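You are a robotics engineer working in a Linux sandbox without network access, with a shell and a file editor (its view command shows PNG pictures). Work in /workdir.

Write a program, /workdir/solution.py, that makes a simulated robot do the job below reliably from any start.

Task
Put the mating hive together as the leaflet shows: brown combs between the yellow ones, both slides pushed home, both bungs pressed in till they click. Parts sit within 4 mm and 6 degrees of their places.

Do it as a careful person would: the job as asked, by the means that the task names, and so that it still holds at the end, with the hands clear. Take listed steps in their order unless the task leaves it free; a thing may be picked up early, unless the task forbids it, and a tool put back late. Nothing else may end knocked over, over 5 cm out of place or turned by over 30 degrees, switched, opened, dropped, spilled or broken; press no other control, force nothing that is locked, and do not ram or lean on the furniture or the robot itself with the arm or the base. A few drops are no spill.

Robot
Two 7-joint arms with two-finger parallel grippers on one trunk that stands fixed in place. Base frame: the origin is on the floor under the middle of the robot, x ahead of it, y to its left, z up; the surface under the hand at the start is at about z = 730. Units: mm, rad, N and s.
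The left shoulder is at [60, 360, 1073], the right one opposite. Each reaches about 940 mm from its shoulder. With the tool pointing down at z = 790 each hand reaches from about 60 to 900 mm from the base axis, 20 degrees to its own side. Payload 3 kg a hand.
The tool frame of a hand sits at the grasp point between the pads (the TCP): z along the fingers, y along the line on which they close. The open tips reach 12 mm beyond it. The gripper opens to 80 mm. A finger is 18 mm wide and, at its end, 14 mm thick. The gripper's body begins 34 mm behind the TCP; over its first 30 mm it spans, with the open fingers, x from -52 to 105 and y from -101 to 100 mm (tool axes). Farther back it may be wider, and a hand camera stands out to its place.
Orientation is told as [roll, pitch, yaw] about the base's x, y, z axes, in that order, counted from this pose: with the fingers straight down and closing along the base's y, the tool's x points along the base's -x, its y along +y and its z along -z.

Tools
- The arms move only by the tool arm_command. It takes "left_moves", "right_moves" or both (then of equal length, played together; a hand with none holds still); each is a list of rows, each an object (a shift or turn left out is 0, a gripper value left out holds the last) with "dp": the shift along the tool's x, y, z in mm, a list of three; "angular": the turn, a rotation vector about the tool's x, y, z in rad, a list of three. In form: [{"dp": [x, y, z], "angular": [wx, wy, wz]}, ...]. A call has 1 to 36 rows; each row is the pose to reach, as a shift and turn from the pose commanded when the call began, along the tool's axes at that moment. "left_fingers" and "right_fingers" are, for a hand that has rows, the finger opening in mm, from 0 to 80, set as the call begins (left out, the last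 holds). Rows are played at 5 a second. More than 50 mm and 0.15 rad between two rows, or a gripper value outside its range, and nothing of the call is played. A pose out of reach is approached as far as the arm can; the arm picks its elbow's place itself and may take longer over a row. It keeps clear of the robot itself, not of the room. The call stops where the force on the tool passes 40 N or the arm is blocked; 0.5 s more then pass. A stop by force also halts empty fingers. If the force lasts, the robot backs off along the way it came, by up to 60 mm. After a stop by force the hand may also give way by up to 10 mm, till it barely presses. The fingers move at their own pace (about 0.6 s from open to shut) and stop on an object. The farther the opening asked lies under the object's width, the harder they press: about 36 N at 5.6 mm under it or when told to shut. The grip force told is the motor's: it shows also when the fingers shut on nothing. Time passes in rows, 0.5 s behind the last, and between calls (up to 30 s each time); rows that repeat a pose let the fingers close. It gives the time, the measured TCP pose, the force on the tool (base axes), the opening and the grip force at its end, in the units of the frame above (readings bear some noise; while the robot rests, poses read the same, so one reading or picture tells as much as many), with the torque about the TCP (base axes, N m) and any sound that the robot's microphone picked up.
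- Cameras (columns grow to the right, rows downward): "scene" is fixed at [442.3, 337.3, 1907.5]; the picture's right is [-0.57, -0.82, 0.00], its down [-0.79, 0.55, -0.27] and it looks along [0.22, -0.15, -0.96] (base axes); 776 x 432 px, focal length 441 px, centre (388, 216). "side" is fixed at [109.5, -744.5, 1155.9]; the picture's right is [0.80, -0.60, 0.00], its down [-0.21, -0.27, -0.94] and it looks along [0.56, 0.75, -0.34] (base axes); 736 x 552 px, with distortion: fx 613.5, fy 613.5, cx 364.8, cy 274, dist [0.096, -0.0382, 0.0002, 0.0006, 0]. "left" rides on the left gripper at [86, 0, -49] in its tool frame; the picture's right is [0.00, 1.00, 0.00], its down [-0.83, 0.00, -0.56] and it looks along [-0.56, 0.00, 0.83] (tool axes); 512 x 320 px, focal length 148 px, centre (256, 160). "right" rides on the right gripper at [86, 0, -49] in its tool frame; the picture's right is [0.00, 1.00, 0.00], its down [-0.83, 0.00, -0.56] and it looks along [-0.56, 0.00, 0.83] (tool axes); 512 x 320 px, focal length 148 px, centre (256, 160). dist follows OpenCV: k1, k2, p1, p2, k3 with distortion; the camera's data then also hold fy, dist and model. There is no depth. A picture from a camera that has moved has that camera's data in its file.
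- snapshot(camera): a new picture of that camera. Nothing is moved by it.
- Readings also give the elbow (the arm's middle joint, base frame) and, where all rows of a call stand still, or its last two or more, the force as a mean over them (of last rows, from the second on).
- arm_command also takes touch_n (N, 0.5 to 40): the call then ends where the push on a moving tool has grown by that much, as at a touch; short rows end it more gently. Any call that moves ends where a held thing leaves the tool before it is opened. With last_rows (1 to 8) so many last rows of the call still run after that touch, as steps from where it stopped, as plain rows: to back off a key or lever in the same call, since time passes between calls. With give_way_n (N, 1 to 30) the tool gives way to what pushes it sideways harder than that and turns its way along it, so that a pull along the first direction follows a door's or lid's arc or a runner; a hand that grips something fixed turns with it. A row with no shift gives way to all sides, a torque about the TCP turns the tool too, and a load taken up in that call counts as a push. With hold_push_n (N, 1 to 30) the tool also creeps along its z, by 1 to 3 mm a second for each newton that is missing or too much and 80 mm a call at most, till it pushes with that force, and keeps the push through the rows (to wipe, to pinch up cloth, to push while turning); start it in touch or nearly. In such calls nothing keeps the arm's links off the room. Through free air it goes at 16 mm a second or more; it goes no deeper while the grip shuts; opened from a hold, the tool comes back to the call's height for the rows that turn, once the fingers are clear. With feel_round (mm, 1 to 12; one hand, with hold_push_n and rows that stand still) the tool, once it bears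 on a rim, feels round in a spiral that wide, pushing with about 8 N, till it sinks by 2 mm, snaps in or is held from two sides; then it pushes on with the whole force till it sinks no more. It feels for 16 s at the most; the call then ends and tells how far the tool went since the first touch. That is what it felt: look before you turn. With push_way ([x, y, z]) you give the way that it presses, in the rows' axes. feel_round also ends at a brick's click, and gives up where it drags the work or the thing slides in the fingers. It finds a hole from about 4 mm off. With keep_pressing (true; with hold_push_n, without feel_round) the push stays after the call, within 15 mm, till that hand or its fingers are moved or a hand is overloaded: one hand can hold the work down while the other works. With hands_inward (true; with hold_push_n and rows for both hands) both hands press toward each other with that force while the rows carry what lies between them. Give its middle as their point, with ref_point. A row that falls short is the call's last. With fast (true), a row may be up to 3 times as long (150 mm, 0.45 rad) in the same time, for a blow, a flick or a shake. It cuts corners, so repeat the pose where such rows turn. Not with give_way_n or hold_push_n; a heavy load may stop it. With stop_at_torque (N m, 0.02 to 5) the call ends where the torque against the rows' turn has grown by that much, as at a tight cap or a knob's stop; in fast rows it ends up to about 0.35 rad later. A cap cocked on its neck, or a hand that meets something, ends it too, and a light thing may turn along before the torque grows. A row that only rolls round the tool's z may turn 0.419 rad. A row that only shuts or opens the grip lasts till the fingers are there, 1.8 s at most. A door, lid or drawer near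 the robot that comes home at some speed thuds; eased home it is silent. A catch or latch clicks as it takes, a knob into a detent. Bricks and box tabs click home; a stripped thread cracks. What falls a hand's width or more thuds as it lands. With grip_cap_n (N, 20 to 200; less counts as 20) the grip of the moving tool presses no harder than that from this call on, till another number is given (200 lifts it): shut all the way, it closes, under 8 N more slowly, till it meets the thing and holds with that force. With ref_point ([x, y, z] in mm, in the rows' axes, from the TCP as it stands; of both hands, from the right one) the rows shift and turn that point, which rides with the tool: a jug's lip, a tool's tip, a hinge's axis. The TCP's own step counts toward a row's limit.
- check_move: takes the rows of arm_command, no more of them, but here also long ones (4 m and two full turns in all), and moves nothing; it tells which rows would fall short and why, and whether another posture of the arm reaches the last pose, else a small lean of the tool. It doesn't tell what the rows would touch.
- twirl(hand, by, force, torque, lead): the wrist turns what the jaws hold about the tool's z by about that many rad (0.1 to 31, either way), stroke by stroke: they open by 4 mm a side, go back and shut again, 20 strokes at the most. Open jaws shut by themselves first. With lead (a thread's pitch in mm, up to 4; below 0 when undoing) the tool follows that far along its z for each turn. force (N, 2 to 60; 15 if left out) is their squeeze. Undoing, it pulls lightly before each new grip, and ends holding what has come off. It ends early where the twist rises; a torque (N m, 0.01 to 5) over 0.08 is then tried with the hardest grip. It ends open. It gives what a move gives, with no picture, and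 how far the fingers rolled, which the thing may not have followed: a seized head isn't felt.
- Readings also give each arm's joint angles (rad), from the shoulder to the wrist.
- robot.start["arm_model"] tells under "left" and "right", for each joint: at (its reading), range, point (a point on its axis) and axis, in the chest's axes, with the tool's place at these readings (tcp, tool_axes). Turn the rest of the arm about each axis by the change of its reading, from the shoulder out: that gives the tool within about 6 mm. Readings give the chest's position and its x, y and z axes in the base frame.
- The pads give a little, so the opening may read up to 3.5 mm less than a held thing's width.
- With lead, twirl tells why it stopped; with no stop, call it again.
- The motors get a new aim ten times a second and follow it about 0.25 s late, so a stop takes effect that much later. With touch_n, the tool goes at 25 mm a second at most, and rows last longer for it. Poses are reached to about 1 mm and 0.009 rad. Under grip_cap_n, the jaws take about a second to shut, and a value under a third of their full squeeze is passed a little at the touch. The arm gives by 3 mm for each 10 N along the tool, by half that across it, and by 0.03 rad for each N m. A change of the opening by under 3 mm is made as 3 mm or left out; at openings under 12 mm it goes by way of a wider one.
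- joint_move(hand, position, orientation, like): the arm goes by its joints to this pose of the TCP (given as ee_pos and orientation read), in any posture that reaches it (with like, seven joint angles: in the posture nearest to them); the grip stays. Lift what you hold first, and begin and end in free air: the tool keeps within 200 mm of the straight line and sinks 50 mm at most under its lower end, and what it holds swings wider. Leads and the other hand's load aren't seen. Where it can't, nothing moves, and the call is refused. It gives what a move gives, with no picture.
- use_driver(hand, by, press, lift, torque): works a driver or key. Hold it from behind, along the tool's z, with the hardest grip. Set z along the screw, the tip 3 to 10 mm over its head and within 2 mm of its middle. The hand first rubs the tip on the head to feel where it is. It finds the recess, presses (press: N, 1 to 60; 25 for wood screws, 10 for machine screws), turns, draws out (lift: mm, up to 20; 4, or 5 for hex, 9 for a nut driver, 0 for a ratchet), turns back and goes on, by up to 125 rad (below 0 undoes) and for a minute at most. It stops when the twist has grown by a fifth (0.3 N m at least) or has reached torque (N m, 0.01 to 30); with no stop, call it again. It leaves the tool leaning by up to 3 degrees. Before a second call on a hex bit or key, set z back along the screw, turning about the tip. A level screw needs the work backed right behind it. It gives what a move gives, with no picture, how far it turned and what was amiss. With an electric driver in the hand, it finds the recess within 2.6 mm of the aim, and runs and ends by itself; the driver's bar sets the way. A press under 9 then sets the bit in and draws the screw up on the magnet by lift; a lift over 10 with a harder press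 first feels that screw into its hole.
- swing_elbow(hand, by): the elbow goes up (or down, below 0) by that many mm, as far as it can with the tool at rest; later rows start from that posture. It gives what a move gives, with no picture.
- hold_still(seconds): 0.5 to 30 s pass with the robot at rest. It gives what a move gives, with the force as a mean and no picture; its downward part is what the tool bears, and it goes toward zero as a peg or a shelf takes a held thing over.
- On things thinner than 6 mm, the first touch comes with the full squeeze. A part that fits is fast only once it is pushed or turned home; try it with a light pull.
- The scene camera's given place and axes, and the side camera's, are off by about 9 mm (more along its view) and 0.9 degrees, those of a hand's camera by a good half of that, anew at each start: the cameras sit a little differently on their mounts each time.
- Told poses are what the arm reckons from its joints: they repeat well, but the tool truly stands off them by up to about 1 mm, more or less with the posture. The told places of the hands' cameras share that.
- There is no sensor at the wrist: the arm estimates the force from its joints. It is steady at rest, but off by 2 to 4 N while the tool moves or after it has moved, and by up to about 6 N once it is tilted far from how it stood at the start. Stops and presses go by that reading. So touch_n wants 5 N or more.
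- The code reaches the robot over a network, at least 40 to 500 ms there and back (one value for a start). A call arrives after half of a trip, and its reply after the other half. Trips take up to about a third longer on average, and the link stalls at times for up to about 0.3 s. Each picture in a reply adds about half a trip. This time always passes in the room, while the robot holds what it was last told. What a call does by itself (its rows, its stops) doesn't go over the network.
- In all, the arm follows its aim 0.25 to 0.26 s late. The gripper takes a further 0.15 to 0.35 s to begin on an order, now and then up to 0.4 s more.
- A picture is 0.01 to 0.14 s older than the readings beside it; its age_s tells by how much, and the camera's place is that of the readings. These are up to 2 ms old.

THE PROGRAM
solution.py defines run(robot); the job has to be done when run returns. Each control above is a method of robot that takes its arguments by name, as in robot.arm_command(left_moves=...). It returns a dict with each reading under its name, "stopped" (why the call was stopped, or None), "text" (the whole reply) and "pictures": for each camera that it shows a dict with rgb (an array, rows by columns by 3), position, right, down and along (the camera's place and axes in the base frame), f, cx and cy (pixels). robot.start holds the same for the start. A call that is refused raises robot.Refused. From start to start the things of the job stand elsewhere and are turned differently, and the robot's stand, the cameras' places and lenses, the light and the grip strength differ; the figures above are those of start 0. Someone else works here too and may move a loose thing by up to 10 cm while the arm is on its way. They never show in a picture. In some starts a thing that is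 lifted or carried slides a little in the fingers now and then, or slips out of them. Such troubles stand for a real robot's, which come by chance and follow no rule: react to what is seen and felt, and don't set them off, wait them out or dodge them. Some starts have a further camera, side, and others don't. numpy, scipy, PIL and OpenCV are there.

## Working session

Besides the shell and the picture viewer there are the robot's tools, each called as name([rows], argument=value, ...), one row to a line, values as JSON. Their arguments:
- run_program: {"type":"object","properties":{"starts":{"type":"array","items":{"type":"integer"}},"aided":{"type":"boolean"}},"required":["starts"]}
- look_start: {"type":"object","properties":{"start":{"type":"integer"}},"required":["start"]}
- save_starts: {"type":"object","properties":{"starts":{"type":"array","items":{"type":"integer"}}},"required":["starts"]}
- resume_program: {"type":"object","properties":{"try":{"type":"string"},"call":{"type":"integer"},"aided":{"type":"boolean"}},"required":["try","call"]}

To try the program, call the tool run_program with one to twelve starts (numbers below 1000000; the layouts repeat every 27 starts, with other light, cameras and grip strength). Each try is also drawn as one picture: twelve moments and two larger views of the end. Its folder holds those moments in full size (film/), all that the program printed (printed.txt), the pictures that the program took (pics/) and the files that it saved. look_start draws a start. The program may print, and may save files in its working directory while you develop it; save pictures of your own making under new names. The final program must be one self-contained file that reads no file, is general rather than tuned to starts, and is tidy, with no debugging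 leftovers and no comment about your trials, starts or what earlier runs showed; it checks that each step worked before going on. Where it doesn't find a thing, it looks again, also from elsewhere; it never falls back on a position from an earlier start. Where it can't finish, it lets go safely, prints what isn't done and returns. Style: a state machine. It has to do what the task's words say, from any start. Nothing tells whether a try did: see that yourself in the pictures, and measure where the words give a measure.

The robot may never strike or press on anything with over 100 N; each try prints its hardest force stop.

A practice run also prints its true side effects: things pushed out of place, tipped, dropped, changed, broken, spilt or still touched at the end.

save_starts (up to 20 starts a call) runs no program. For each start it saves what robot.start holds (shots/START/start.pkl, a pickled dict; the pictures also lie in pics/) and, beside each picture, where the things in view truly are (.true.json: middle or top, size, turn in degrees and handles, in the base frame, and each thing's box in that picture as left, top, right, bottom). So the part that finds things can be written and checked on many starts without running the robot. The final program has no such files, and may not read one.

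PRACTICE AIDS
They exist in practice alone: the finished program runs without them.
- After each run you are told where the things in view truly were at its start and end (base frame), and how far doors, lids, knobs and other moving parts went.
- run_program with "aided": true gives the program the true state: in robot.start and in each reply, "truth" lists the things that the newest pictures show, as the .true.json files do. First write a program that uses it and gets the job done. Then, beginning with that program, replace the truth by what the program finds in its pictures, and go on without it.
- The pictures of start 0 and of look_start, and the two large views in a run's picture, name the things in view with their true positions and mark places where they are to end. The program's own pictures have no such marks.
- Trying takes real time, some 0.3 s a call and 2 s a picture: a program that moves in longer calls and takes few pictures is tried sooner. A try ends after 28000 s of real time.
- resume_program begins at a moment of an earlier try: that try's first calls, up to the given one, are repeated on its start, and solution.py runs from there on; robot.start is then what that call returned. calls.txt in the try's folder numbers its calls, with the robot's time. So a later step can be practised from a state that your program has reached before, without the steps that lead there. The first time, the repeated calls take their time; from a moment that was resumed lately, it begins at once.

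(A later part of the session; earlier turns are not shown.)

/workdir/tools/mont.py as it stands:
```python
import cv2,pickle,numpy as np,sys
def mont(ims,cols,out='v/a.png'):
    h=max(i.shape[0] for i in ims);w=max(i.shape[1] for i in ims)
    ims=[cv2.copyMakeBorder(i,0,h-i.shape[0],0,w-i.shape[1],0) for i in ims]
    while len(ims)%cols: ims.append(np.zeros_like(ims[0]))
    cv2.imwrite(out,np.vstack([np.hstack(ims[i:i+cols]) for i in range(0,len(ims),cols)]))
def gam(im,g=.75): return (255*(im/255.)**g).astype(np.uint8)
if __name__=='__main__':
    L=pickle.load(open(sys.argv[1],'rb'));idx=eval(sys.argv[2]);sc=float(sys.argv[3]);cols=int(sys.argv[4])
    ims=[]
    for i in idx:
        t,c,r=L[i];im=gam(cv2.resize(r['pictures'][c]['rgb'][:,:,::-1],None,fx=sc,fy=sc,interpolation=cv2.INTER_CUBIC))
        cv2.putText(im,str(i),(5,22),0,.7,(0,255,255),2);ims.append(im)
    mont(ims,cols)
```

```bash
cd /workdir && sed -n 250,480p src/h_job.py; cat src/z_run.py
```

```text
        if self.move is None and max(step.misses()) < 7:
            print(f"{step.name}: it may be a little off its place, but can't be reached to mend that")
            step.accept()
            return State.CHOOSE
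        if self.move is None:
            step.setbacks += 2
            raise Trouble("no way to do it")
        return {Transfer: State.APPROACH, Pull: State.PULL, Push: State.PUSH}[type(self.move)]

    def approach(self):
        thing, hand, grip, _, _ = self.move
        planned, kind, things = thing.pose, thing.kind, self.bench.things
        self.reach(hand, above(planned @ grip.taking, HOVER), grip.opening)
        views = self.look()
        self.bench.locate(thing, views)
        if thing.host and thing.host.kind == "rack":
            tell_apart(family(thing.host, things)[1:], views, things)
        return State.PLAN if thing.kind != kind or max(apart(planned, thing.pose)) > 5 else State.GRIP

    def grip(self):
        thing, hand, grip, place, track = self.move
        arms = self.arms
        arms.travel(hand, above(thing.pose @ grip.taking, 28), pace=15)
        self.bench.locate(thing, [arms.snapshot(hand)], (4, 2))
        tool = thing.pose @ grip.taking
        arms.move(hand, above(tool, 28), above(tool, 2), tool, pace=3, touch_n=9)
        if max(apart(arms.tool(hand), tool)) > 2.5 or not -4 < arms.fingers(hand, 0) - grip.width < 4 + abs(grip.cant) / 2:
            thing.failed_grips.append((hand, grip))
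            raise Trouble("the fingers didn't get hold of the part")
        if track:
            return State.DRAG
        self.origin = place if thing.host and thing.host.kind in ("body", "crown") else present_place(thing)
        self.bench.hand_over(thing, gripped(inverse(arms.tool(hand)) @ thing.pose, grip), hand)
        return State.CARRY

    def drag(self):
        thing, hand, grip, _, track = self.move
        # Scraping over the bench would shake the floor slide out, so once that is in the body is lifted a little.
        lift, tools = shift(z=12 if self.steps[0].thing else 2), [pose @ grip.pose for pose in track]
        try:
            self.arms.travel(hand, lift @ self.arms.tool(hand), *(lift @ tool for tool in tools), pace=10, spin=2.5)
            self.arms.travel(hand, tools[-1], pace=3)
        finally:
            reached = self.arms.tool(hand) @ inverse(grip.pose)
            self.bench.relocate(thing, on_table(*reached[:2, 3], yaw_of(reached)))
        self.arms.fingers(hand, grip.opening)
        self.rise(hand)
        self.bench.measure(thing, self.look(), (10, 6, 3, 2))
        return State.PLAN

    def pull(self):
        thing, hand, point, press, way = self.move
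        arms, planned = self.arms, thing.pose
        self.reach(hand, above(press, HOVER), 0)
        self.bench.measure(thing, self.look())
        if max(apart(planned, thing.pose)) > 5:
            return State.PLAN
        moved = (thing.middle - apply(planned, thing.shape.middle)) * [1, 1, 0]
        arms.travel(hand, shift(*moved) @ press, pace=12)
        if not arms.move(hand, shift(*moved - 24 * UP) @ press, pace=1.2, touch_n=7):
            raise Lost(thing)
        start = arms.tool(hand)
        arms.move(hand, shift(*way - moved) @ start, pace=6, hold_push_n=12, push_way=(start[:3, :3].T @ -UP).tolist())
        poses = towed(thing, point + moved, (arms.tool(hand) - start)[:3, 3] * [1, 1, 0])
        thing.pose, thing.rests = laid_flat(thing, poses[-1]), True
        self.rise(hand)
        self.bench.measure(thing, self.look(), (12, 6, 3, 2), [poses[0], laid_flat(thing, poses[len(poses) // 2])])
        return State.PLAN

    def carry(self):
        _, hand, grip, place, _ = self.move
        self.withdraw()
        self.go(hand, within_reach(hand, shift(z=SAG) @ self.holding(place.way[0])), grip.width, pace=25, spin=5)
        return State.INSERT

    def insert(self):
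        thing, hand, _, place, _ = self.move
        arms, end = self.arms, place.way[-1] @ place.outward
        out = self.watch(margin=0)
        if place.catches:
            before = place.outward * (place.catches[0][0] + 4)
            arms.travel(hand, *map(self.holding, [*place.way[:-1][:2], before]), pace=5, touch_n=9)
        for first, out in place.catches:
            # The roof has to pass the crown board, which may lie a little off the body, before it meets the body.
            crown = thing.kind == "roof" and first > 15 and next(step for step in self.steps if step.kind == "crown")
            self.thread(first, out, crown.place().miss(crown.thing.pose)[1] if crown else 0)
        early = out > end + 9 and arms.move(hand, self.holding(place.outward * (end + 6)), pace=5, touch_n=10)
        if early and place.host:
            raise Trouble("it stops short of its place")
        firm = thing.kind == "gate" and bool(place.host)
        if not early:
            arms.move(hand, self.holding(place.outward * (end or (-8 if firm else -1.5))), pace=1.2, touch_n=16 if firm else 7)
        self.check_grip()
        return State.RELEASE

    def release(self):
        thing, hand, grip, place, _ = self.move
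        self.let_go(thing, letting_go(thing, grip, place), place.host)
        if not place.host:
            thing.pose, thing.rests = place.settled, place is not self.origin or stands_on_bench(place.pose)
        elif place.host.kind == self.step.host:
            self.step.thing, self.step.pushes = thing, 0
        self.rise(hand, 45)
        return State.PLAN if self.step.entered() else State.CHECK

    def push(self):
        thing, hand, poke = self.move
        step, arms, place = self.step, self.arms, self.step.place()

        def tool(out):
            return place.host.pose @ shift(*place.outward * out) @ poke

        self.reach(hand, above(tool(max(step.misses()[0], 0) + 9), 45), 0)
        self.bench.locate(thing, self.look(), place=place)
        if step.seated():
            step.accept()
            return State.CHOOSE
        if not step.entered():
            raise Trouble("it isn't in its way in")
        start, clicks = tool(max(step.misses()[0], 0) + 9), arms.clicks
        step.pushes += 1
        arms.travel(hand, above(start, 45), above(start, 2), start, pace=5, touch_n=9)
        if thing.kind == "floor":
            arms.move(hand, tool(-3), pace=2, touch_n=12)
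        else:
            for depth, pace in ((5, 2), (10, 2), (15, 2), (20, 2), (30, 1 + step.pushes * 2)):
                if arms.move(hand, tool(-depth), pace=pace) or arms.clicks > clicks:
                    break
            step.clicked |= arms.clicks > clicks
        arms.travel(hand, tool(9), above(tool(9), 45), pace=8, fingers=None)
        thing.pose = place.host.pose @ place.pose
        return State.CHECK

    def check(self):
        thing, step = self.move.thing, self.step
        if not (thing.host and thing.host.kind == step.host):
            self.bench.locate(thing, self.look(), (8, 5, 3, 2))
            return State.CHOOSE
        views = self.look()
        self.bench.locate(thing, views, place=step.place())
        if not step.seated():
            self.rise(self.move.hand, 50)
            self.bench.locate(thing, views + self.look(), place=step.place())
        if not step.seated():
            raise Trouble("it isn't home")
        step.accept()
        return State.CHOOSE

    def review(self):
        """Looks over the parts that later work can shift, before the roof goes on and at the end."""
        body, kinds = self.bench.all("body")[0], ("floor", "crown" if self.reviews.pop(0) else "roof")
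        x, y, _ = apply(body.pose, [0, -50, 0])
        hand = "left" if y > 20 else "right"
        self.reach(hand, within_reach(hand, tool_pose(x, y, TABLE + 235, yaw_of(body.pose) + 90, 5)), 80)
        views = self.look()
        for step in self.steps:
            if step.done and step.kind in kinds:
                self.bench.locate(step.thing, views, place=step.place())
                if step.seated(0.7):
                    step.accept()
                else:
                    step.done, step.pushes = False, 0
        return State.CHOOSE

    def recover(self):
        arms, held = self.arms, self.bench.held
        self.likely = []
        if self.step.kind == "roof" and not self.step.thing:  # The crown board may have shifted into its way.
            self.reviews = ["roof", None]
        if held and arms.fingers(held.hand, 0) < self.move.grip.width / 2:
            self.let_go(held, 30)
            self.lost, self.likely = held, [self.origin, self.move.place]
        elif held and not self.lost and (self.step.setbacks % 2 == 0 or self.step.setbacks > PATIENCE):
            held.failed_grips.append((held.hand, self.move.grip))
            self.move = self.move._replace(place=self.origin)
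        for hand in without(HANDS, self.bench.held and self.bench.held.hand):
            if arms.tool(hand)[2, 3] < TABLE + 230:
                if isinstance(self.move, Transfer) and 2 < arms.opening(hand) < self.move.grip.opening - 3:
                    arms.fingers(hand, min(arms.opening(hand) + 8, self.move.grip.opening))
                self.rise(hand, spare=5 * self.step.setbacks)
        for hand in filter(arms.wound_up, HANDS):
            if self.bench.held and held.hand == hand and held.kind == "floor":
                self.withdraw()
            self.unwind(hand)
        if self.bench.held:
            return State.SEARCH if self.lost else State.CARRY
        return State.SEARCH if self.lost or self.step.setbacks % 2 == 0 else State.CHOOSE

    def search(self):
        """Looks for a lost thing from here, then from all round it; failing that, looks at everything again."""
        lost, bench, dropped = self.lost, self.bench, bool(self.likely)
        may_lie = lost and lost.kind in PARTS and not bench.held
        found = lost and not dropped and bench.find_again(lost, self.look(), 170, 0.5)
        if may_lie and not found:
            found = self.hunt(lost, self.circle(np.r_[lost.middle[:2], TABLE], 200 + lost.shape.radius), 200)
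        if not found:
            views = self.tour()
            for thing in [thing for thing in bench.standing if not thing.host and thing is not lost]:
                try:
                    bench.measure(thing, nearest_views(views, thing, 5))
                except Lost:
                    bench.find_again(thing, views, 170, 0.4)
            if lost and not (self.hunt(lost, views, 450) if may_lie else bench.find_again(lost, views, 450, 0.4)):
                raise Lost(lost)
        if dropped:
            self.step.claim(lost, bench.all(self.step.host)[0])
        for step in self.steps:
            step.done = step.done and step.seated(0.7)
        return State.CARRY if bench.held else State.CHOOSE

    def finish(self):
        for step in self.steps:
            if not step.done:
                print("Not done:", step.name)
        held = self.bench.held
        if held:
            hand, tool = held.hand, self.arms.tool(held.hand)
            lowest = apply(tool @ held.pose, held.shape.corners)[:, 2].min()
            self.arms.move(hand, shift(z=TABLE - lowest) @ tool, pace=4, touch_n=7)
            self.let_go(held, self.move.grip.opening)
            self.rise(hand)
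        for hand in HANDS:
            self.park(hand)
        return State.END


def run(robot):
    Job(robot).run()
```

```bash
cd /workdir && cat dev/lg dev/sm dev/tp; dev/sm 046 | head -120; cat dev/t_open.py
```

```text
#!/bin/bash
# dev/lg RUN FROM [N]: log without the plain moves
awk -v n=$2 '/^[A-Z]+ \[/{split($0,a,"#");split(a[2],b," ");if(b[1]>=n)p=1} p' /workdir/runs/$1*/log.txt | grep -v "r  \[.*op[0-9.]* $\|_fingers': 80" | sed "s/'//g;s/left_//;s/right_//" | cut -c1-200 | head -${3:-100}
#!/usr/bin/env python
import sys,glob,re
for d in sorted(glob.glob('/workdir/runs/%s*'%sys.argv[1]),key=lambda d:int(d.split('start')[1])):
    L=open(d+'/log.txt').read().splitlines();st='';out=[];last=None;end=''
    for l in L:
        m=re.match(r'([A-Z_]+) \[(.*)\] (#\d+) (\d+s)',l)
        if m:
            end=m[1]+m[3]+' '+m[4]
            if m[1]!='RECOVER':st=m[1]+m[3]
        elif re.match(r'[a-z][a-z 0-9]*: ',l):
            t=re.sub(r'the (left|right) arm stopped: (stopped in row \d+ \(\w+ hand\): )?','',l);t=re.sub('the force on the tool changed.*','TOUCH',t);t=re.sub(';.*','',t)
            key=(st.split('#')[0],t)
            if key==last: out[-1]+='+'
            else: out.append(st+' '+t)
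            last=key
        elif l.startswith(('SKIP','Not done','   found','   fallen','   NOTE')) or 'Error' in l: out.append(l.strip()[:110]);last=None
    print('==',d.split('/')[-1],end);[print('  ',o[:150]) for o in out[:int(sys.argv[2]) if len(sys.argv)>2 else 25]]
#!/bin/bash
export OMP_NUM_THREADS=1 OPENBLAS_NUM_THREADS=1; cd /workdir; L=${1:-"list(range(27))"}
python dev/t_plan.py "$L[::2]" > /tmp/a & python dev/t_plan.py "$L[1::2]" > /tmp/b; wait; cat /tmp/a /tmp/b | sort -n
== 046_start251 PLAN#253 630s
   GRIP#152 feeder: dropped on purpose
   fallen v[164, 166, 168, 170] feeder (560.8 -445.9 751.6 y113.1 l89.9) m0.72 w0.67 p1.34 err[-1.4 -2.  -1.3] ya
   fallen v[173, 175, 177, 179] feeder (590.5 -380.5 749.9 y112.5 l87.4) m0.70 w0.64 p1.75 err[ 0.4 -0.2 -0.9] ya
   found feeder (590.5 -380.5 749.9 y112.5 l87.4) m0.70 w0.64 err[ 0.4 -0.2 -0.9] yaw112/-68 tilt89
   APPROACH#188 feeder: the force on the tool passed its limit at 53 N (the readings are from after the stop) (hand on the other arm)+
   APPROACH#220 feeder: the force on the tool passed its limit at 62 N (the readings are from after the stop) (hand on the other arm)
   APPROACH#248 feeder: the force on the tool passed its limit at 59 N (the readings are from after the stop) (hand on the other arm)
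   APPROACH#251 feeder: the force on the tool passed its limit at 48 N (the readings are from after the stop) (hand on the other arm)
== 046_start252 PLAN#254 643s
   CARRY#80 entrance slide: the held thing left the tool
   fallen v[89, 91, 93, 95] gate (600.3 22.5 732.0 y15.6 l90.0) m0.76 w0.70 p1.90 err[ 0.5  0.3 -0.2] yaw15/112 t
   found gate (600.3 22.5 732.0 y15.6 l90.0) m0.76 w0.70 err[ 0.5  0.3 -0.2] yaw15/112 tilt90
   GRIP#180 feeder: row 1 steps farther than a row can
   fallen v[192, 194, 196, 198] feeder (738.1 -326.6 770.5 y175.8 l93.5) m0.66 w0.59 p1.33 err[-0.1  0.  -0.5] ya
   fallen v[201, 203, 205, 207] feeder (737.6 -325.3 772.0 y168.3 l95.6) m0.67 w0.64 p1.70 err[ 0.2  1.7 -0.8] ya
   found feeder (737.6 -325.3 772.0 y168.3 l95.6) m0.67 w0.64 err[ 0.2  1.7 -0.8] yaw168/-8 tilt101
   APPROACH#243 feeder: out of reach++++
== 046_start253 PLAN#325 823s
   GRIP#164 feeder: dropped on purpose
   fallen v[176, 178, 180, 182] feeder (620.1 -197.3 750.1 y92.4 l86.6) m0.73 w0.69 p1.57 err[ 1.2  0.9 -0. ] yaw
   fallen v[185, 187, 189, 191] feeder (620.2 -198.0 750.6 y106.4 l87.5) m0.69 w0.63 p1.89 err[ 0.9  0.1 -0.2] ya
   found feeder (620.2 -198.0 750.6 y106.4 l87.5) m0.69 w0.63 err[ 0.9  0.1 -0.2] yaw106/-84 tilt89
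   GRIP#224 feeder: dropped on purpose
   fallen v[237, 239, 241, 243] feeder (595.3 61.0 749.2 y146.4 l86.1) m0.79 w0.77 p1.24 err[ 0.5  0.2 -0.4] yaw1
   fallen v[246, 248, 250, 252] feeder (595.2 60.9 749.6 y148.5 l86.7) m0.73 w0.69 p1.34 err[ 0.4 -0.  -0.6] yaw1
   found feeder (595.2 60.9 749.6 y148.5 l86.7) m0.73 w0.69 err[ 0.4 -0.  -0.6] yaw148/-39 tilt89
== 046_start254 PLAN#431 1328s
   APPROACH#24 floor slide: the body isn't where it was
   found body (837.8 -30.4 730.0 y-78.3 l0.0) m0.71 w0.68 err[ 0.1 -1.   0.5] yaw-78/-79 tilt0
   GRIP#158 feeder: dropped on purpose
   fallen v[170, 172, 174, 176] feeder (766.0 -137.7 777.6 y-155.3 l87.5) m0.80 w0.78 p1.06 err[ 1.5 -0.4 -1.3] y
   fallen v[179, 181, 183, 185] feeder (764.9 -137.6 778.0 y-154.9 l87.9) m0.73 w0.67 p1.12 err[ 0.7 -0.2 -1.2] y
   found feeder (764.9 -137.6 778.0 y-154.9 l87.9) m0.73 w0.67 err[ 0.7 -0.2 -1.2] yaw-154/-155 tilt89
   GRIP#205 feeder: dropped on purpose
   fallen v[217, 219, 221, 223] feeder (843.4 321.3 995.1 y151.4 l110.8) m0.61 w0.50 p0.03 err[606.5 259.9 864.6]
   fallen v[226, 228, 230, 232] feeder (1034.1 314.1 752.2 y0.7 l82.2) m0.63 w0.53 p0.22 err[770.4 294.9 645.9] y
   fallen v[236, 238, 240, 242, 244, 248, 250, 252, 254, 256] feeder (936.6 319.0 764.2 y-64.7 l82.5) m0.59 w0.41
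   fallen v[259, 261, 263, 265] feeder (942.8 316.6 757.4 y-7.6 l88.2) m0.53 w0.38 p0.47 err[776.9 293.4 646. ] y
   SEARCH#215 feeder: the feeder isn't where it was
   fallen v[273, 275, 277, 279] feeder (963.4 314.9 799.6 y-55.1 l72.5) m0.37 w0.34 p0.04 err[726.7 252.3 701.4] 
   fallen v[283, 285, 287, 289] feeder (1033.4 325.0 782.5 y177.0 l96.3) m0.46 w0.35 p0.33 err[769.7 307.6 664.2]
   fallen v[293, 295, 297, 299, 301, 304, 306, 308, 310, 312] feeder (1023.8 325.4 793.9 y176.1 l98.8) m0.61 w0.5
   fallen v[315, 317, 319, 321] feeder (1056.8 308.0 880.3 y110.9 l143.7) m0.69 w0.46 p0.11 err[864.1 305.8 727.6
   SEARCH#267 feeder: the feeder isn't where it was
   fallen v[329, 331, 333, 335] feeder (974.4 250.3 782.6 y170.9 l61.1) m0.37 w0.35 p0.01 err[716.4 230.7 693.4] 
   fallen v[338, 340, 342, 344] feeder (945.7 316.8 756.4 y-36.4 l83.9) m0.57 w0.48 p0.34 err[779.3 290.2 648.7] 
   fallen v[347, 349, 351, 353, 355, 358, 360, 362, 364, 366] feeder (942.2 332.8 764.0 y-153.7 l71.0) m0.62 w0.5
   fallen v[369, 371, 373, 375] feeder (985.6 381.3 812.8 y18.5 l98.9) m0.68 w0.47 p0.11 err[781.8 313.1 692.2] y
   SEARCH#323 feeder: the feeder isn't where it was
   fallen v[383, 385, 387, 389] feeder (892.9 203.2 754.6 y-22.3 l25.0) m0.33 w0.27 p-0.07 err[666.3 199.4 686.2]
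   fallen v[393, 395, 397, 399] feeder (1037.1 293.0 901.3 y-128.4 l106.8) m0.61 w0.48 p0.05 err[859.5 243.4 774.
   fallen v[403, 405, 407, 409, 411, 414, 416, 418, 420, 422] feeder (1024.8 326.2 792.5 y179.3 l98.6) m0.60 w0.5
== 046_start256 PLAN#408 1414s
   GRIP#120 feeder: dropped on purpose
   fallen v[132, 134, 136, 138] feeder (853.5 167.4 883.6 y-6.9 l23.3) m0.55 w0.51 p-0.00 err[843.9 675.7 905.8] 
   fallen v[142, 144, 146, 148] feeder (583.3 -420.9 882.1 y-159.0 l73.0) m0.51 w0.48 p-0.02 err[535.2 132.  873.
   fallen v[151, 153, 155, 157, 159, 162, 164, 166, 168, 170] feeder (975.8 207.2 763.0 y29.9 l81.3) m0.67 w0.48 
   fallen v[173, 175, 177, 179] feeder (1027.8 251.4 791.3 y177.9 l85.4) m0.36 w0.35 p-0.01 err[999.  712.3 772.3
   SEARCH#130 feeder: the feeder isn't where it was
   fallen v[187, 192, 194, 196] feeder (847.5 268.7 868.5 y-19.7 l138.9) m0.67 w0.44 p0.04 err[816.  746.5 808.4]
   fallen v[199, 201, 203, 205] feeder (1078.2 202.4 750.9 y-166.5 l61.8) m0.55 w0.42 p0.15 err[1006.   716.3  75
   fallen v[208, 210, 212, 214, 216, 219, 221, 223, 225, 227] feeder (1063.9 223.7 792.2 y-167.8 l101.1) m0.61 w0
   fallen v[230, 232, 234, 236] feeder (979.4 219.2 757.0 y92.5 l89.7) m0.58 w0.47 p0.13 err[999.4 733.  734.3] y
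   SEARCH#181 feeder: the feeder isn't where it was
   fallen v[244, 249, 251, 253] feeder (839.3 157.1 867.1 y-46.7 l33.9) m0.57 w0.41 p0.10 err[837.7 667.3 884.9] 
   fallen v[256, 258, 260, 262] feeder (802.5 114.8 738.8 y-16.3 l72.2) m0.54 w0.46 p-0.40 err[726.6 625.4 730.8]
   fallen v[265, 267, 269, 271, 273, 276, 278, 280, 282, 284] feeder (1025.1 255.4 751.9 y-149.6 l87.7) m0.62 w0.
   fallen v[287, 289, 291, 293] feeder (1027.9 269.2 779.4 y-144.8 l98.8) m0.80 w0.51 p0.05 err[1010.3  732.   74
   SEARCH#238 feeder: the feeder isn't where it was
   fallen v[301, 306, 308, 310] feeder (807.6 46.9 782.3 y-100.5 l81.6) m0.52 w0.45 p0.01 err[729.9 556.2 766.5] 
   fallen v[313, 315, 317, 319] feeder (800.6 -36.5 987.9 y-147.8 l96.4) m0.74 w0.50 p0.05 err[754.1 519.1 959.5]
   fallen v[322, 324, 326, 328, 330, 334, 336, 338, 340, 342] feeder (971.4 219.4 767.9 y125.4 l76.0) m0.67 w0.56
   fallen v[345, 347, 349, 351] feeder (997.0 218.0 767.9 y-178.8 l34.3) m0.73 w0.61 p0.30 err[995.8 727.5 785.5]
   SEARCH#295 feeder: the feeder isn't where it was
   fallen v[362, 364, 366, 368] feeder (761.2 250.1 864.0 y56.6 l78.6) m0.49 w0.38 p-0.06 err[767.9 727.7 850.7] 
   fallen v[371, 373, 375, 377] feeder (619.5 327.5 804.4 y-162.0 l98.0) m0.53 w0.48 p0.03 err[582.8 885.6 774.5]
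   fallen v[380, 382, 384, 386, 388, 391, 393, 395, 397, 399] feeder (972.0 211.9 761.5 y32.3 l96.5) m0.66 w0.57 
   fallen v[402, 404, 406, 408] feeder (987.2 220.9 759.8 y24.3 l64.3) m0.61 w0.55 p0.09 err[1002.4  734.1  758.1
== 046_start258 PLAN#200 527s
   APPROACH#24 floor slide: the floor isn't where it was
   found floor (560.4 1.4 730.0 y-86.8 l0.0) m0.77 w0.71 err[ 1.8  0.1 -0.3] yaw-86/-87 tilt0
   GRIP#147 feeder: dropped on purpose
   fallen v[159, 161, 163, 165] feeder (613.5 -413.3 750.9 y95.3 l88.7) m0.75 w0.73 p1.39 err[-1.5  0.2 -1. ] yaw
   fallen v[168, 170, 172, 174] feeder (676.2 -380.2 750.0 y63.6 l87.3) m0.72 w0.67 p1.70 err[-0.5  0.9 -0.7] yaw
   found feeder (676.2 -380.2 750.0 y63.6 l87.3) m0.72 w0.67 err[-0.5  0.9 -0.7] yaw63/73 tilt89
   PLAN#174 feeder: no way to do it+
== 046_start262 PLAN#438 1301s
   GRIP#120 feeder: dropped on purpose
   fallen v[132, 134, 136, 138] feeder (681.2 -419.9 749.1 y-172.8 l86.2) m0.74 w0.70 p1.42 err[-0.8  0.3 -0.7] y
   fallen v[141, 143, 145, 147] feeder (681.2 -420.4 749.7 y-167.3 l87.2) m0.74 w0.70 p1.62 err[-0.7 -0.1 -0.9] y
   found feeder (681.2 -420.4 749.7 y-167.3 l87.2) m0.74 w0.70 err[-0.7 -0.1 -0.9] yaw-167/3 tilt89
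   GRIP#212 feeder: dropped on purpose
   fallen v[224, 226, 228, 230] feeder (937.0 215.2 816.0 y-175.5 l70.0) m0.42 w0.40 p-0.04 err[1145.9 -891.   80
   fallen v[233, 235, 237, 239] feeder (969.9 156.6 761.1 y-146.7 l85.1) m0.72 w0.56 p0.26 err[1253.9 -910.1  742
   fallen v[242, 244, 246, 248, 250, 253, 255, 257, 259, 261] feeder (975.0 143.6 754.1 y-45.0 l84.7) m0.70 w0.51
   fallen v[264, 266, 268, 270] feeder (973.0 146.1 758.4 y-46.9 l72.7) m0.62 w0.56 p0.24 err[1254.6 -927.3  750.
   SEARCH#222 feeder: the feeder isn't where it was
   fallen v[278, 280, 282, 284] feeder (1016.0 252.5 767.9 y11.7 l75.9) m0.49 w0.38 p0.06 err[1210.4 -790.3  756.
   fallen v[287, 289, 291, 293] feeder (969.2 241.9 766.4 y156.0 l70.8) m0.54 w0.51 p0.21 err[1248.6 -812.6  759.
   fallen v[297, 299, 301, 303, 305, 308, 310, 312, 314, 316] feeder (1055.0 162.0 791.4 y178.2 l99.7) m0.61 w0.5
   fallen v[320, 322, 324, 326] feeder (990.5 153.9 762.7 y175.9 l42.0) m0.64 w0.55 p0.15 err[1258.4 -913.9  776.
   SEARCH#272 feeder: the feeder isn't where it was
   fallen v[336, 338, 340, 342] feeder (1022.9 249.9 814.9 y-57.0 l96.6) m0.43 w0.39 p-0.01 err[1210.1 -828.2  78
   fallen v[345, 347, 349, 351] feeder (1056.7 157.9 782.7 y-174.5 l97.2) m0.53 w0.48 p0.31 err[1242.8 -909.3  75
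   fallen v[355, 357, 359, 361, 363, 366, 368, 370, 372, 374] feeder (974.8 143.4 754.1 y-50.5 l85.3) m0.69 w0.48
   fallen v[377, 379, 381, 383] feeder (987.7 154.9 770.3 y179.0 l31.8) m0.65 w0.54 p0.21 err[1248.6 -913.6  789.
   SEARCH#328 feeder: the feeder isn't where it was
   fallen v[390, 392, 394, 396] feeder (1012.4 124.0 781.2 y152.3 l73.4) m0.38 w0.33 p-0.02 err[1201.6 -954.9  77
   fallen v[400, 402, 404, 406] feeder (983.4 156.6 765.9 y-179.9 l41.9) m0.74 w0.60 p0.32 err[1251.1 -908.9  779
   fallen v[410, 412, 414, 416, 418, 421, 423, 425, 427, 429] feeder (988.4 248.9 784.1 y-96.0 l94.9) m0.78 w0.57
   fallen v[432, 434, 436, 438] feeder (990.1 248.2 785.7 y-97.4 l96.3) m0.70 w0.55 p0.05 err[1273.2 -810.9  757.
   found feeder (990.1 248.2 785.7 y-97.4 l96.3) m0.70 w0.55 err[1273.2 -810.9  757.3] yaw-97/143 tilt89
== 046_start267 PLAN#422 1243s
   GRIP#133 feeder: dropped on purpose
   fallen v[145, 147, 149, 151] feeder (718.5 -428.4 750.9 y-139.3 l87.4) m0.77 w0.71 p1.47 err[-1.4  0.6  0.1] y
   fallen v[154, 156, 158, 160] feeder (718.4 -428.4 752.4 y-100.0 l89.8) m0.70 w0.62 p1.81 err[-1.4  0.5 -0.4] y
   found feeder (718.4 -428.4 752.4 y-100.0 l89.8) m0.70 w0.62 err[-1.4  0.5 -0.4] yaw-99/87 tilt89
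   GRIP#199 feeder: the feeder isn't where it was
   fallen v[208, 210, 212, 214] feeder (540.3 48.4 775.0 y-87.6 l89.1) m0.74 w0.68 p1.08 err[ 0.5  0.5 -3.2] yaw-
exec(open('/workdir/dev/lib.py').read())
import re
EP=[]
for f in sorted(glob.glob('runs/04[5-9]*/log.txt')):
    r=f.split('/')[1];L=open(f).read()
    for m in re.finditer(r'fallen v\[([\d, ]+)\] feeder \(\S+ \S+ \S+ y\S+ l(\d+)[^\n]*True\n(?:[^\n]*\n){0,12}?(?:CHOOSE) \[[^\]]*\] #(\d+)',L):
        if int(m[2])>20: EP.append((r,[int(n) for n in m[1].split(',')],int(m[3])))
if __name__=='__main__':
  rows=[]
  for r,ns,st in EP:
    V=[lv(r,n) for n in ns];th=job_at(r,st).bench.things;f=[t for t in th if t.kind=='feeder'][0];H=Hunt('feeder',V,without(th,f))
    P=[f.pose@about(f.shape.middle,turn('x',a)) for a in (0,90,180,270)]
    print(len(rows),r,ns,np.round([H._openness(p) for p in P],2))
    ims=[]
    for p in P:
        pts=apply(p,np.stack(np.meshgrid(np.linspace(-56,56,224),np.linspace(-27,27,100),[98.4]),-1)[:,:,0][...,[1,0,2]])
        v=max(V,key=lambda v:unit(v.pose[:3,3]-pts[50,112])@p[:3,2]);im=read(v.rgb,v.project(pts)[0])[:,:,::-1];im=np.clip(im/np.median(im)*150,0,255).astype('u1').copy()
        cv2.putText(im,'%.2f'%(unit(v.pose[:3,3]-pts[50,112])@p[:3,2]),(2,12),0,.45,(0,0,255),1);ims.append(im)
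    rows.append(np.hstack(ims))
  cv2.imwrite('/tmp/a.png',np.vstack(rows))
```

```bash
cd /workdir && cat dev/lib.py dev/dbg2.py mk2 dev/p5.py dev/ed.py
```

```text
import sys,pickle,time,glob,json,os
sys.path.insert(0,'/workdir/tools')
for _f in sorted(glob.glob('/workdir/src/[a-y]*.py')): exec(compile(open(_f).read(),_f,'exec'))
from mont import mont,gam
def fmt(T): return '(%.1f %.1f %.1f y%.1f l%.1f)'%(*T[:3,3],yaw_of(T),lean_of(T))
KIND={'hive body':'body','floor slide':'floor','entrance slide':'gate','queen grid':'grid','syrup feeder':'feeder','foundation frame':'foundation','comb frame':'comb','crown board':'crown','hive roof':'roof','cork bung':'bung','slotted block':'block','frame rack':'rack'}
def from_truth(L):
    out=[]
    for t in L:
        if t['name'] not in KIND: continue
        k=KIND[t['name']];R=turn('z',t['yaw'])@turn('y',-t['tilt'] if k=='gate' and t['tilt']<5 else t['tilt'] if k=='grid' else 0)
        if k=='gate' and t['tilt']>5: R=turn('z',t['yaw'])@turn('y',t['tilt']*(1 if t['tilt']>80 else -1))
        out.append(Thing(k,shift(*t['centre'])@R@shift(*-SHAPES[k].middle)))
    return out
def truth(s):
    T={}
    for f in sorted(glob.glob(f'/workdir/shots/{s%27}/pics/*.true.json')):
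        for t in json.load(open(f))['things']: T[(t['name'],tuple(t['centre']))]=t
    return from_truth(T.values())
def load_views(path,keep_mounts=False):
    L=pickle.load(open(path,'rb'));m={c:np.eye(4) for c in HANDS+('scene',)};V=[]
    for e in L:
        T=e['told'];v=View(e['camera'],dict(rgb=e['rgb'],position=T[:3,3],right=T[:3,0],down=T[:3,1],along=T[:3,2],f=e['f'],cx=e['centre'][0]+.5,cy=e['centre'][1]+.5),e['mounts'] if keep_mounts else m,e['tools'],e['openings']);v.e=e;V.append(v)
    return V
def start_views(s):
    st=pickle.load(open(f'/workdir/shots/{s}/start.pkl','rb'))
    class R: start=st
    a=Arms(R)
    return [View(c,st['pictures'][c],a.mounts,{h:a.tool(h) for h in HANDS},{h:80 for h in HANDS}) for c in('left','right','scene')]
def overlay(view,groups,sc=3,crop=None):
    im=gam(cv2.resize(np.clip(view.rgb,0,255).astype('u1')[:,:,::-1],None,fx=sc,fy=sc,interpolation=cv2.INTER_CUBIC))
    allp=[]
    for g in groups:
        if g.view is not view: continue
        px=view.project(apply(view.place(g.thing),g.points))[0];w=g.pull(.8)[1]/g.trust;allp.append(px)
        for p,a in zip(px,w): cv2.circle(im,tuple(np.round(((p+.5)*sc-.5)*16).astype(int)),12,(0,255,0) if a>.4 else (255,0,255),-1,cv2.LINE_AA,4)
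    if crop and allp:
        p=np.vstack(allp);a=np.maximum(p.min(0)-crop,0)*sc;b=(p.max(0)+crop)*sc;im=im[int(a[1]):int(b[1]),int(a[0]):int(b[0])]
    return im
def draw(view,things,sc=2,crop=None):
    G=[Edges(view,t,things,2) for t in things];return overlay(view,[g for g in G if len(g.index)],sc,crop)
def thaw(L):
    th=[Thing(k,p,r) for k,p,r,_,_ in L]
    for t,e in zip(th,L): t.host=None if e[3] is None else th[e[3]];t.hand=e[4]
    return th
def rundir(r): return glob.glob('/workdir/runs/%s*'%r)[0] if not os.path.isdir('/workdir/runs/'+r) else '/workdir/runs/'+r
def lv(r,n):
    e=pickle.load(open(rundir(r)+'/views/%d.pkl'%n,'rb'));T=e['told']
    v=View(e['camera'],dict(rgb=e['rgb'],position=T[:3,3],right=T[:3,0],down=T[:3,1],along=T[:3,2],f=e['f'],cx=e['centre'][0]+.5,cy=e['centre'][1]+.5),e['mounts'],e['tools'],e['openings']);v.e=e;v.things=thaw(e['things']);v.n=n;return v
def job_at(r,n):
    S=pickle.load(open(rundir(r)+'/state/%d.pkl'%n,'rb'));J=Job.__new__(Job);J.bench=Bench();th=J.bench.things=thaw(S['things']);J.steps=leaflet()
    for s,(i,done),c in zip(J.steps,S['steps'],S['clicked']):s.thing=None if i is None else th[i];s.done=done;s.clicked=c
    class A: reply=dict(clock=0)
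    J.arms=A;J.step=J.next_step();return J
Planner.edge=511.

# ---- development harness
import re,sys,pickle,time,json,os,traceback
KIND={'hive body':'body','floor slide':'floor','entrance slide':'gate','queen grid':'grid','syrup feeder':'feeder','foundation frame':'foundation','comb frame':'comb','crown board':'crown','hive roof':'roof','cork bung':'bung','slotted block':'block','frame rack':'rack'}
class D: n=0;log=[];truth=[];job=None;clock=0;base=0;last={}
def fmt(T): return '(%.1f %.1f %.1f y%.1f l%.1f)'%(*T[:3,3],yaw_of(T),lean_of(T))
def freeze(things): return [(t.kind,t.pose,t.rests,things.index(t.host) if t.host in things else None,t.hand) for t in things]
def thaw(L):
    th=[Thing(k,p,r) for k,p,r,_,_ in L]
    for t,e in zip(th,L): t.host=None if e[3] is None else th[e[3]];t.hand=e[4]
    return th
class Spy:
    def __init__(s,robot): s.r=robot;s.start=robot.start;s.Refused=robot.Refused
    def __getattr__(s,name):
        def call(**k):
            if D.n>CFG.get('calls',1300) or D.clock>CFG.get("clock",2800) or time.process_time()>2000: raise SystemError('WATCHDOG')
            D.n+=1;r=getattr(s.r,name)(**k);D.clock=r.get('clock',D.clock)
            L=r.get('truth');L=L['things'] if isinstance(L,dict) else L
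            if name=='snapshot' and L:
                if D.last.get('n')!=D.n-1:D.truth=[]
                D.truth+=[t for t in L if t not in D.truth];D.last['n']=D.n
            if name=='arm_command':
                h='left' if 'left_moves' in k else 'right'
                ex=[l[:170] for l in r['text'].splitlines() if not l.startswith(('stops so far','left_','right_','clock','chest','left j','right j')) and l.strip()];ex=[re.sub('the force on the tool changed by as much.*','TOUCH',l) for l in ex]
                o={a:b for a,b in k.items() if 'moves' not in a and a!='push_way'}
                print('     #%d %.0fs %s %dr %s %s F%s op%.1f'%(D.n,D.clock,h[0],len(k[h+'_moves']),o or '',r[h+'_ee_pos'],r[h+'_wrist_force'],r[h+'_opening']),ex or '','q%.1f,%.1f'%tuple(r[h+'_joint angles'][0:3:2]) if abs(r[h+'_joint angles'][2])>1 else '')
            elif name!='snapshot':print('     #%d NOTE'%D.n,name,r[k['hand']+'_joint angles'],r['stopped'])
            return r
        return call
_snap=Arms.snapshot
def snapshot(self,camera):
    v=_snap(self,camera)
    e=dict(camera=camera,told=v.told,f=v.f,centre=v.centre,tools=v.tools,openings=v.openings,rgb=v.raw,mounts=dict(v.mounts),clock=D.clock,call=D.n,truth=list(D.truth),things=freeze(D.job.bench.things))
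    os.makedirs('views',exist_ok=True);pickle.dump(e,open('views/%d.pkl'%D.n,'wb'));v.n=D.n
    return v
Arms.snapshot=snapshot
_vi=View.__init__
def vi(self,camera,picture,*a):
    _vi(self,camera,picture,*a);self.raw=picture['rgb']
View.__init__=vi
def versus(t,pose):
    m=apply(pose,t.shape.middle);c=[u for u in D.truth if KIND.get(u['name'])==t.kind]
    if not c:return ''
    u=min(c,key=lambda u:np.linalg.norm(m-u['centre']))
    return 'err%s yaw%d/%d tilt%d'%((m-u['centre']).round(1),yaw_of(pose),u['yaw'],u['tilt'])
def spy_measure(name):
    f=getattr(Bench,name)
    def measure(self,t,views,*a,**k):
        b=t.pose
        try: return f(self,t,views,*a,**k)
        finally:
            d=apply(t.pose,t.shape.middle)-apply(b,t.shape.middle)
            print('   see v%s %s%s m%.2f w%.2f n%d g%.1f d%s %.1fdeg %s'%([v.n for v in views][-2:],t.kind,'(held)'*bool(t.hand),t.match,t.weakest,t.seen,t.grain,d.round(1),apart(b,t.pose)[1],versus(t,views[0].place(t))))
    setattr(Bench,name,measure)
spy_measure('measure');spy_measure('measure_held')
_ff=Bench.find_fallen
def find_fallen(self,t,views,*a):
    r=_ff(self,t,views,*a);print('   fallen v%s'%[v.n for v in views],t.kind,fmt(t.pose),'m%.2f w%.2f p%.2f'%(t.match,t.weakest,D.p),versus(t,t.pose),r);return r
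Bench.find_fallen=find_fallen
_hf=Hunt.find
def hf(self,*a):
    r=_hf(self,*a);D.p=r.paint;return r
Hunt.find=hf
def wrap_state(st):
    f=getattr(Job,st.name.lower())
    def g(self):
        D.tr=getattr(D,'tr',0)+1
        if D.tr>900 or self.step.setbacks>CFG.get('sb',4): raise SystemError('WATCHDOG')
        print('%s [%s] #%d %.0fs cpu%.0f'%(st.name,self.step.name,D.n,D.clock,time.process_time()))
        if st is State.PLAN or st is State.CHOOSE:
            th=self.bench.things;os.makedirs('state',exist_ok=True)
            pickle.dump(dict(things=freeze(th),steps=[(th.index(s.thing) if s.thing in th else None,s.done) for s in self.steps],clicked=[s.clicked for s in self.steps],reviews=list(self.reviews),edge=Planner.edge,mounts=dict(self.arms.mounts)),open('state/%d.pkl'%D.n,'wb'))
            if st is State.PLAN and CFG.get('stop')==self.step.name and self.next_step() is self.step:return State.END
        if st is State.RECOVER:
            self.arms.snapshot('scene');D.truth=D.truth[:];print('   TRUE',[(KIND.get(u['name']),u['centre'],u['yaw'],u['tilt']) for u in D.truth if KIND.get(u['name'],'') in(self.step.kind,self.lost and self.lost.kind)])
        r=f(self)
        if st is State.PLAN and isinstance(self.move,Pull):
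            m=self.move;print('   plan PULL',m.thing.kind,m.hand,fmt(m.thing.pose),m.point.round(),m.way.round(),'tilt %.0f'%(180-lean_of(m.press)))
        if st is State.PLAN and isinstance(self.move,Transfer):
            m=self.move;print('   plan',m.thing.kind,m.hand,fmt(m.thing.pose),'->',fmt(m.place.at()),'grip',m.grip.pose[:3,3].round(),'cant %d'%m.grip.cant if m.grip.cant else '','tilt %.0f'%(180-lean_of(m.place.at()@m.grip.pose)))
        if st is State.SEARCH and self.lost:print('   found',self.lost.kind,fmt(self.lost.pose),'m%.2f w%.2f'%(self.lost.match,self.lost.weakest),versus(self.lost,self.lost.pose))
        if st is State.SURVEY:
            for t in self.bench.things:print('   ',t.kind,fmt(t.pose),'m%.2f w%.2f p%.2f'%(t.match,t.weakest,t.paint),versus(t,t.pose))
        return r
    setattr(Job,st.name.lower(),g)
for _s in State:
    if _s is not State.END:wrap_state(_s)
_sd=Step.seated
def seated(self,*a):
    r=_sd(self,*a);print('   miss %s out %.1f aside %.1f deg %.1f'%(self.kind,*self.misses()),r);return r
Step.seated=seated
def run(robot):
    sys.stdout=open('log.txt','w',buffering=1);np.set_printoptions(suppress=True,linewidth=200)
    job=D.job=Job(Spy(robot));state=State.SURVEY;job.arms.mounts['scene']=np.eye(4)
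    if CFG.get('resume') and robot.start['clock']>1:
        d,n=CFG['resume'];D.n=n;S=pickle.load(open('/workdir/%s/state/%d.pkl'%(d,n),'rb'))
        th=job.bench.things=thaw(S['things']);job.arms.mounts.update(S['mounts']);state=State.CHOOSE
        for s,(i,done),c in zip(job.steps,S['steps'],S.get('clicked',[True]*13)):s.thing=None if i is None else th[i];s.done=done;s.clicked=c and s.thing is not None
        job.reviews=S.get('reviews',job.reviews);Planner.edge=S.get('edge',511.)
    try: job.run(state)
    except Exception: print(traceback.format_exc())
#!/bin/bash
# ./mk2 "dict(resume=('runs/016_start0',80),stop='feeder')"
cd /workdir; (cat src/[a-y]*.py; echo; echo "CFG=${1:-dict()}"; cat dev/dbg2.py) > solution.py; python -m py_compile solution.py

# ---- experiment: deliberate drops with full recovery
import random
_carry=Job.carry
DROPPED=Counter()
def carry(self):
    thing,hand,grip,place,_=self.move;arms=self.arms
    if not place.host or place.host.kind not in('body','crown') or DROPPED[self.step.name]>=CFG.get('times',1) or not any(self.step.name.startswith(n) for n in CFG['drop']): return _carry(self)
    DROPPED[self.step.name]+=1
    self.withdraw()
    if CFG.get('spot') and DROPPED[self.step.name]>CFG.get('after',0):
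        self.go(hand,tool_pose(CFG['spot'][0]+random.uniform(-15,15),CFG['spot'][1]+random.uniform(-30,30),TABLE+135,random.uniform(0,180),0)@turn('x',random.choice([-14,14])),grip.width,pace=25,spin=5)
        arms.fingers(hand,min(grip.width+40,80));print('DROP at spot');raise Trouble('dropped on purpose')
    path=route(hand,arms.tool(hand),self.holding(place.way[0]),grip.width,self.bench.standing,thing)
    rows=paced(arms.aims[hand],path,25,5);k=min(random.randint(*CFG.get('rows',(5,13))),len(rows)-2)
    tip=CFG.get('tip',0)*random.choice([-1,1]);rows=[r@turn('y',tip*min(i+1,k)/k) for i,r in enumerate(rows)]
    arms.play(hand,rows[:k-1]);arms.play(hand,rows[k-1:k+1],fingers=min(grip.width+25,80))
    print('DROP',thing.kind,k,len(rows),apply(arms.tool(hand)@thing.pose,thing.shape.middle).round())
    raise Trouble('dropped on purpose')
Job.carry=carry
_plan=Job.plan;_finish=Job.finish
def finish(self):
    if self.next_step() and not self.bench.held and self.step.kind not in('floor','crown','roof'):
        print('GIVEN UP',self.step.name);self.step.done=True;self.reviews=[];self.step.seated=lambda *a:True
        lost=[t for t in self.bench.all(self.step.kind) if not t.host and not t.rests]
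        if lost:self.bench.things.remove(lost[0])
        return State.CHOOSE
    return _finish(self)
Job.finish=finish
_choose=Job.choose
def choose(self):
    if CFG.get('skip'):self.reviews=[]
    for s in self.steps:
        if s.kind in CFG.get('skip',()): s.done=True;s.seated=lambda *a:True
    return _choose(self)
Job.choose=choose
TIME_LIMIT=5000;PATIENCE=5
def edit(p,*pairs):
    p='/workdir/'+p;s=open(p).read()
    for a,b in zip(pairs[::2],pairs[1::2]):
        assert s.count(a)==1,(s.count(a),a)
        s=s.replace(a,b)
    open(p,'w').write(s)
```

```bash
cd /workdir && awk '/#229 /{p=1} p' runs/046_start252/log.txt | cut -c1-260 | head -60; grep -n "joint" runs/046_start252/calls.txt | head -5; sed -n 236,256p runs/046_start252/calls.txt | cut -c1-300
```

```text
GRIP [feeder] #229 592s cpu316
     #230 594s r 6r  [480.9, -506.1, 787.8] F[-1.6, 0.0, -1.7] op77.8  
   see v[231] feeder m0.52 w0.43 n233 g0.8 d[0.2 0.  0. ] 0.1deg err[1.5 3.6 0.1] yaw14/-164 tilt89
     #232 600s r 19r {'touch_n': 9} [494.3, -491.8, 753.1] F[-2.0, -1.4, -4.2] op77.8  
     #233 601s r 4r {'right_fingers': 0.0} [494.5, -492.1, 755.0] F[-2.3, -0.1, 0.2] op51.5  
CARRY [feeder] #233 601s cpu316
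     #234 604s r 8r  [494.4, -492.0, 776.6] F[-0.9, 0.2, -4.3] op46.1  
     #235 612s r 36r  [507.3, -114.2, 842.3] F[-1.3, -1.1, -3.0] op46.1  
     #236 615s r 13r  [589.4, 0.0, 842.9] F[-1.5, -1.9, -1.6] op46.1  
INSERT [feeder] #236 615s cpu316
   see v[237, 238] feeder(held) m0.53 w0.47 n254 g0.6 d[-6.5  1.   2.7] 6.6deg err[-4.3  4.8 -4.2] yaw88/-94 tilt172
     #239 623s r 15r {'touch_n': 7} [588.5, 1.3, 830.4] F[0.8, -0.2, 1.6] op46.1  
RELEASE [feeder] #239 623s cpu320
     #240 625s r 4r {'right_fingers': 78.0} [588.6, 1.1, 829.5] F[-0.1, -0.3, -0.1] op77.8  
     #241 627s r 7r  [584.7, 0.7, 880.1] F[-1.2, -1.5, -1.9] op77.8  
CHECK [feeder] #241 627s cpu320
   see v[242, 243] feeder m0.54 w0.41 n291 g1.4 d[ 0.1 -6.3 -0. ] 0.6deg err[  0.1  -0.3 -15.9] yaw90/-94 tilt172
CHOOSE [feeder] #243 627s cpu320
PLAN [feeder] #243 627s cpu320
   plan feeder right (639.3 -5.8 781.1 y90.6 l90.0) -> (590.0 -200.0 730.0 y0.0 l0.0) grip [  0. -40.  87.] cant 20 tilt 60
APPROACH [feeder] #243 627s cpu322
     #244 633s r 34r {'right_fingers': 78.0} [574.0, -0.3, 906.2] F[0.6, -0.6, -0.9] op77.8 ['right hand out of reach, approached as far as the arm can: row 9 (row 9: joint 5, 6 at its end (1 is at the shoulder); short by 2.0 mm and 0.052 rad)'] 
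feeder: the right arm stopped: out of reach
RECOVER [feeder] #244 633s cpu322
   TRUE [('feeder', [590.0, -6.0, 797.0], -94.0, 172)]
     #246 634s r 9r  [564.1, -1.5, 924.1] F[-1.2, 0.0, -2.3] op77.8 ['right hand out of reach, approached as far as the arm can: row 3 (row 3: joint 5, 6 at its end (1 is at the shoulder); short by 8.0 mm and 0.017 rad)'] 
feeder: the right arm stopped: out of reach
RECOVER [feeder] #246 634s cpu322
   TRUE [('feeder', [590.0, -6.0, 797.0], -94.0, 172)]
     #248 636s r 9r  [553.4, -1.9, 942.7] F[-1.7, 0.1, -2.0] op77.8 ['right hand out of reach, approached as far as the arm can: row 3 (row 3: joint 5, 6 at its end (1 is at the shoulder); short by 9.0 mm and 0.017 rad)'] 
feeder: the right arm stopped: out of reach
RECOVER [feeder] #248 636s cpu322
   TRUE [('feeder', [590.0, -6.0, 797.0], -94.0, 172)]
     #250 637s r 9r  [542.2, -2.4, 960.3] F[-0.8, -0.2, -1.8] op77.8 ['right hand out of reach, approached as far as the arm can: row 3 (row 3: joint 5, 6 at its end (1 is at the shoulder); short by 9.0 mm and 0.017 rad)'] 
feeder: the right arm stopped: out of reach
RECOVER [feeder] #250 637s cpu322
   TRUE [('feeder', [590.0, -6.0, 797.0], -94.0, 172)]
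     #252 639s r 8r  [542.0, -4.2, 972.6] F[-2.0, -0.6, -2.3] op77.8 ['right hand out of reach, approached as far as the arm can: row 3 (row 3: joint 5, 6 at its end (1 is at the shoulder); short by 15.0 mm and 0.017 rad)'] 
     #253 NOTE joint_move [1.333, 0.588, -0.623, 1.667, 2.829, -0.579, 1.775] None
CHOOSE [feeder] #253 640s cpu322
PLAN [feeder] #253 640s cpu322
   plan feeder right (639.3 -5.8 781.1 y90.6 l90.0) -> (590.0 -200.0 730.0 y0.0 l0.0) grip [  0. -40.  87.] cant 20 tilt 60
APPROACH [feeder] #253 640s cpu324
     #254 643s r 29r {'right_fingers': 78.0} [540.9, -5.9, 970.7] F[-1.3, -1.0, -1.2] op77.8 ['right hand out of reach, approached as far as the arm can: row 3 (row 3: joint 5, 6 at its end (1 is at the shoulder); short by 2.0 mm and 0.105 rad)'] 
feeder: the right arm stopped: out of reach
GIVEN UP feeder
CHOOSE [feeder] #254 643s cpu324
PLAN [brown comb 2] #254 643s cpu324
252:252 639.9 s joint_move
236 615.5 s snapshot
237 615.8 s snapshot
238 623.0 s arm_command
239 624.9 s arm_command
240 627.0 s arm_command
241 627.2 s snapshot
242 627.5 s snapshot
243 632.6 s arm_command
244 632.8 s snapshot
245 634.2 s arm_command
246 634.4 s snapshot
247 635.8 s arm_command
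248 636.0 s snapshot
249 637.4 s arm_command
250 637.6 s snapshot
251 639.0 s arm_command
252 639.9 s joint_move
253 642.9 s arm_command
```

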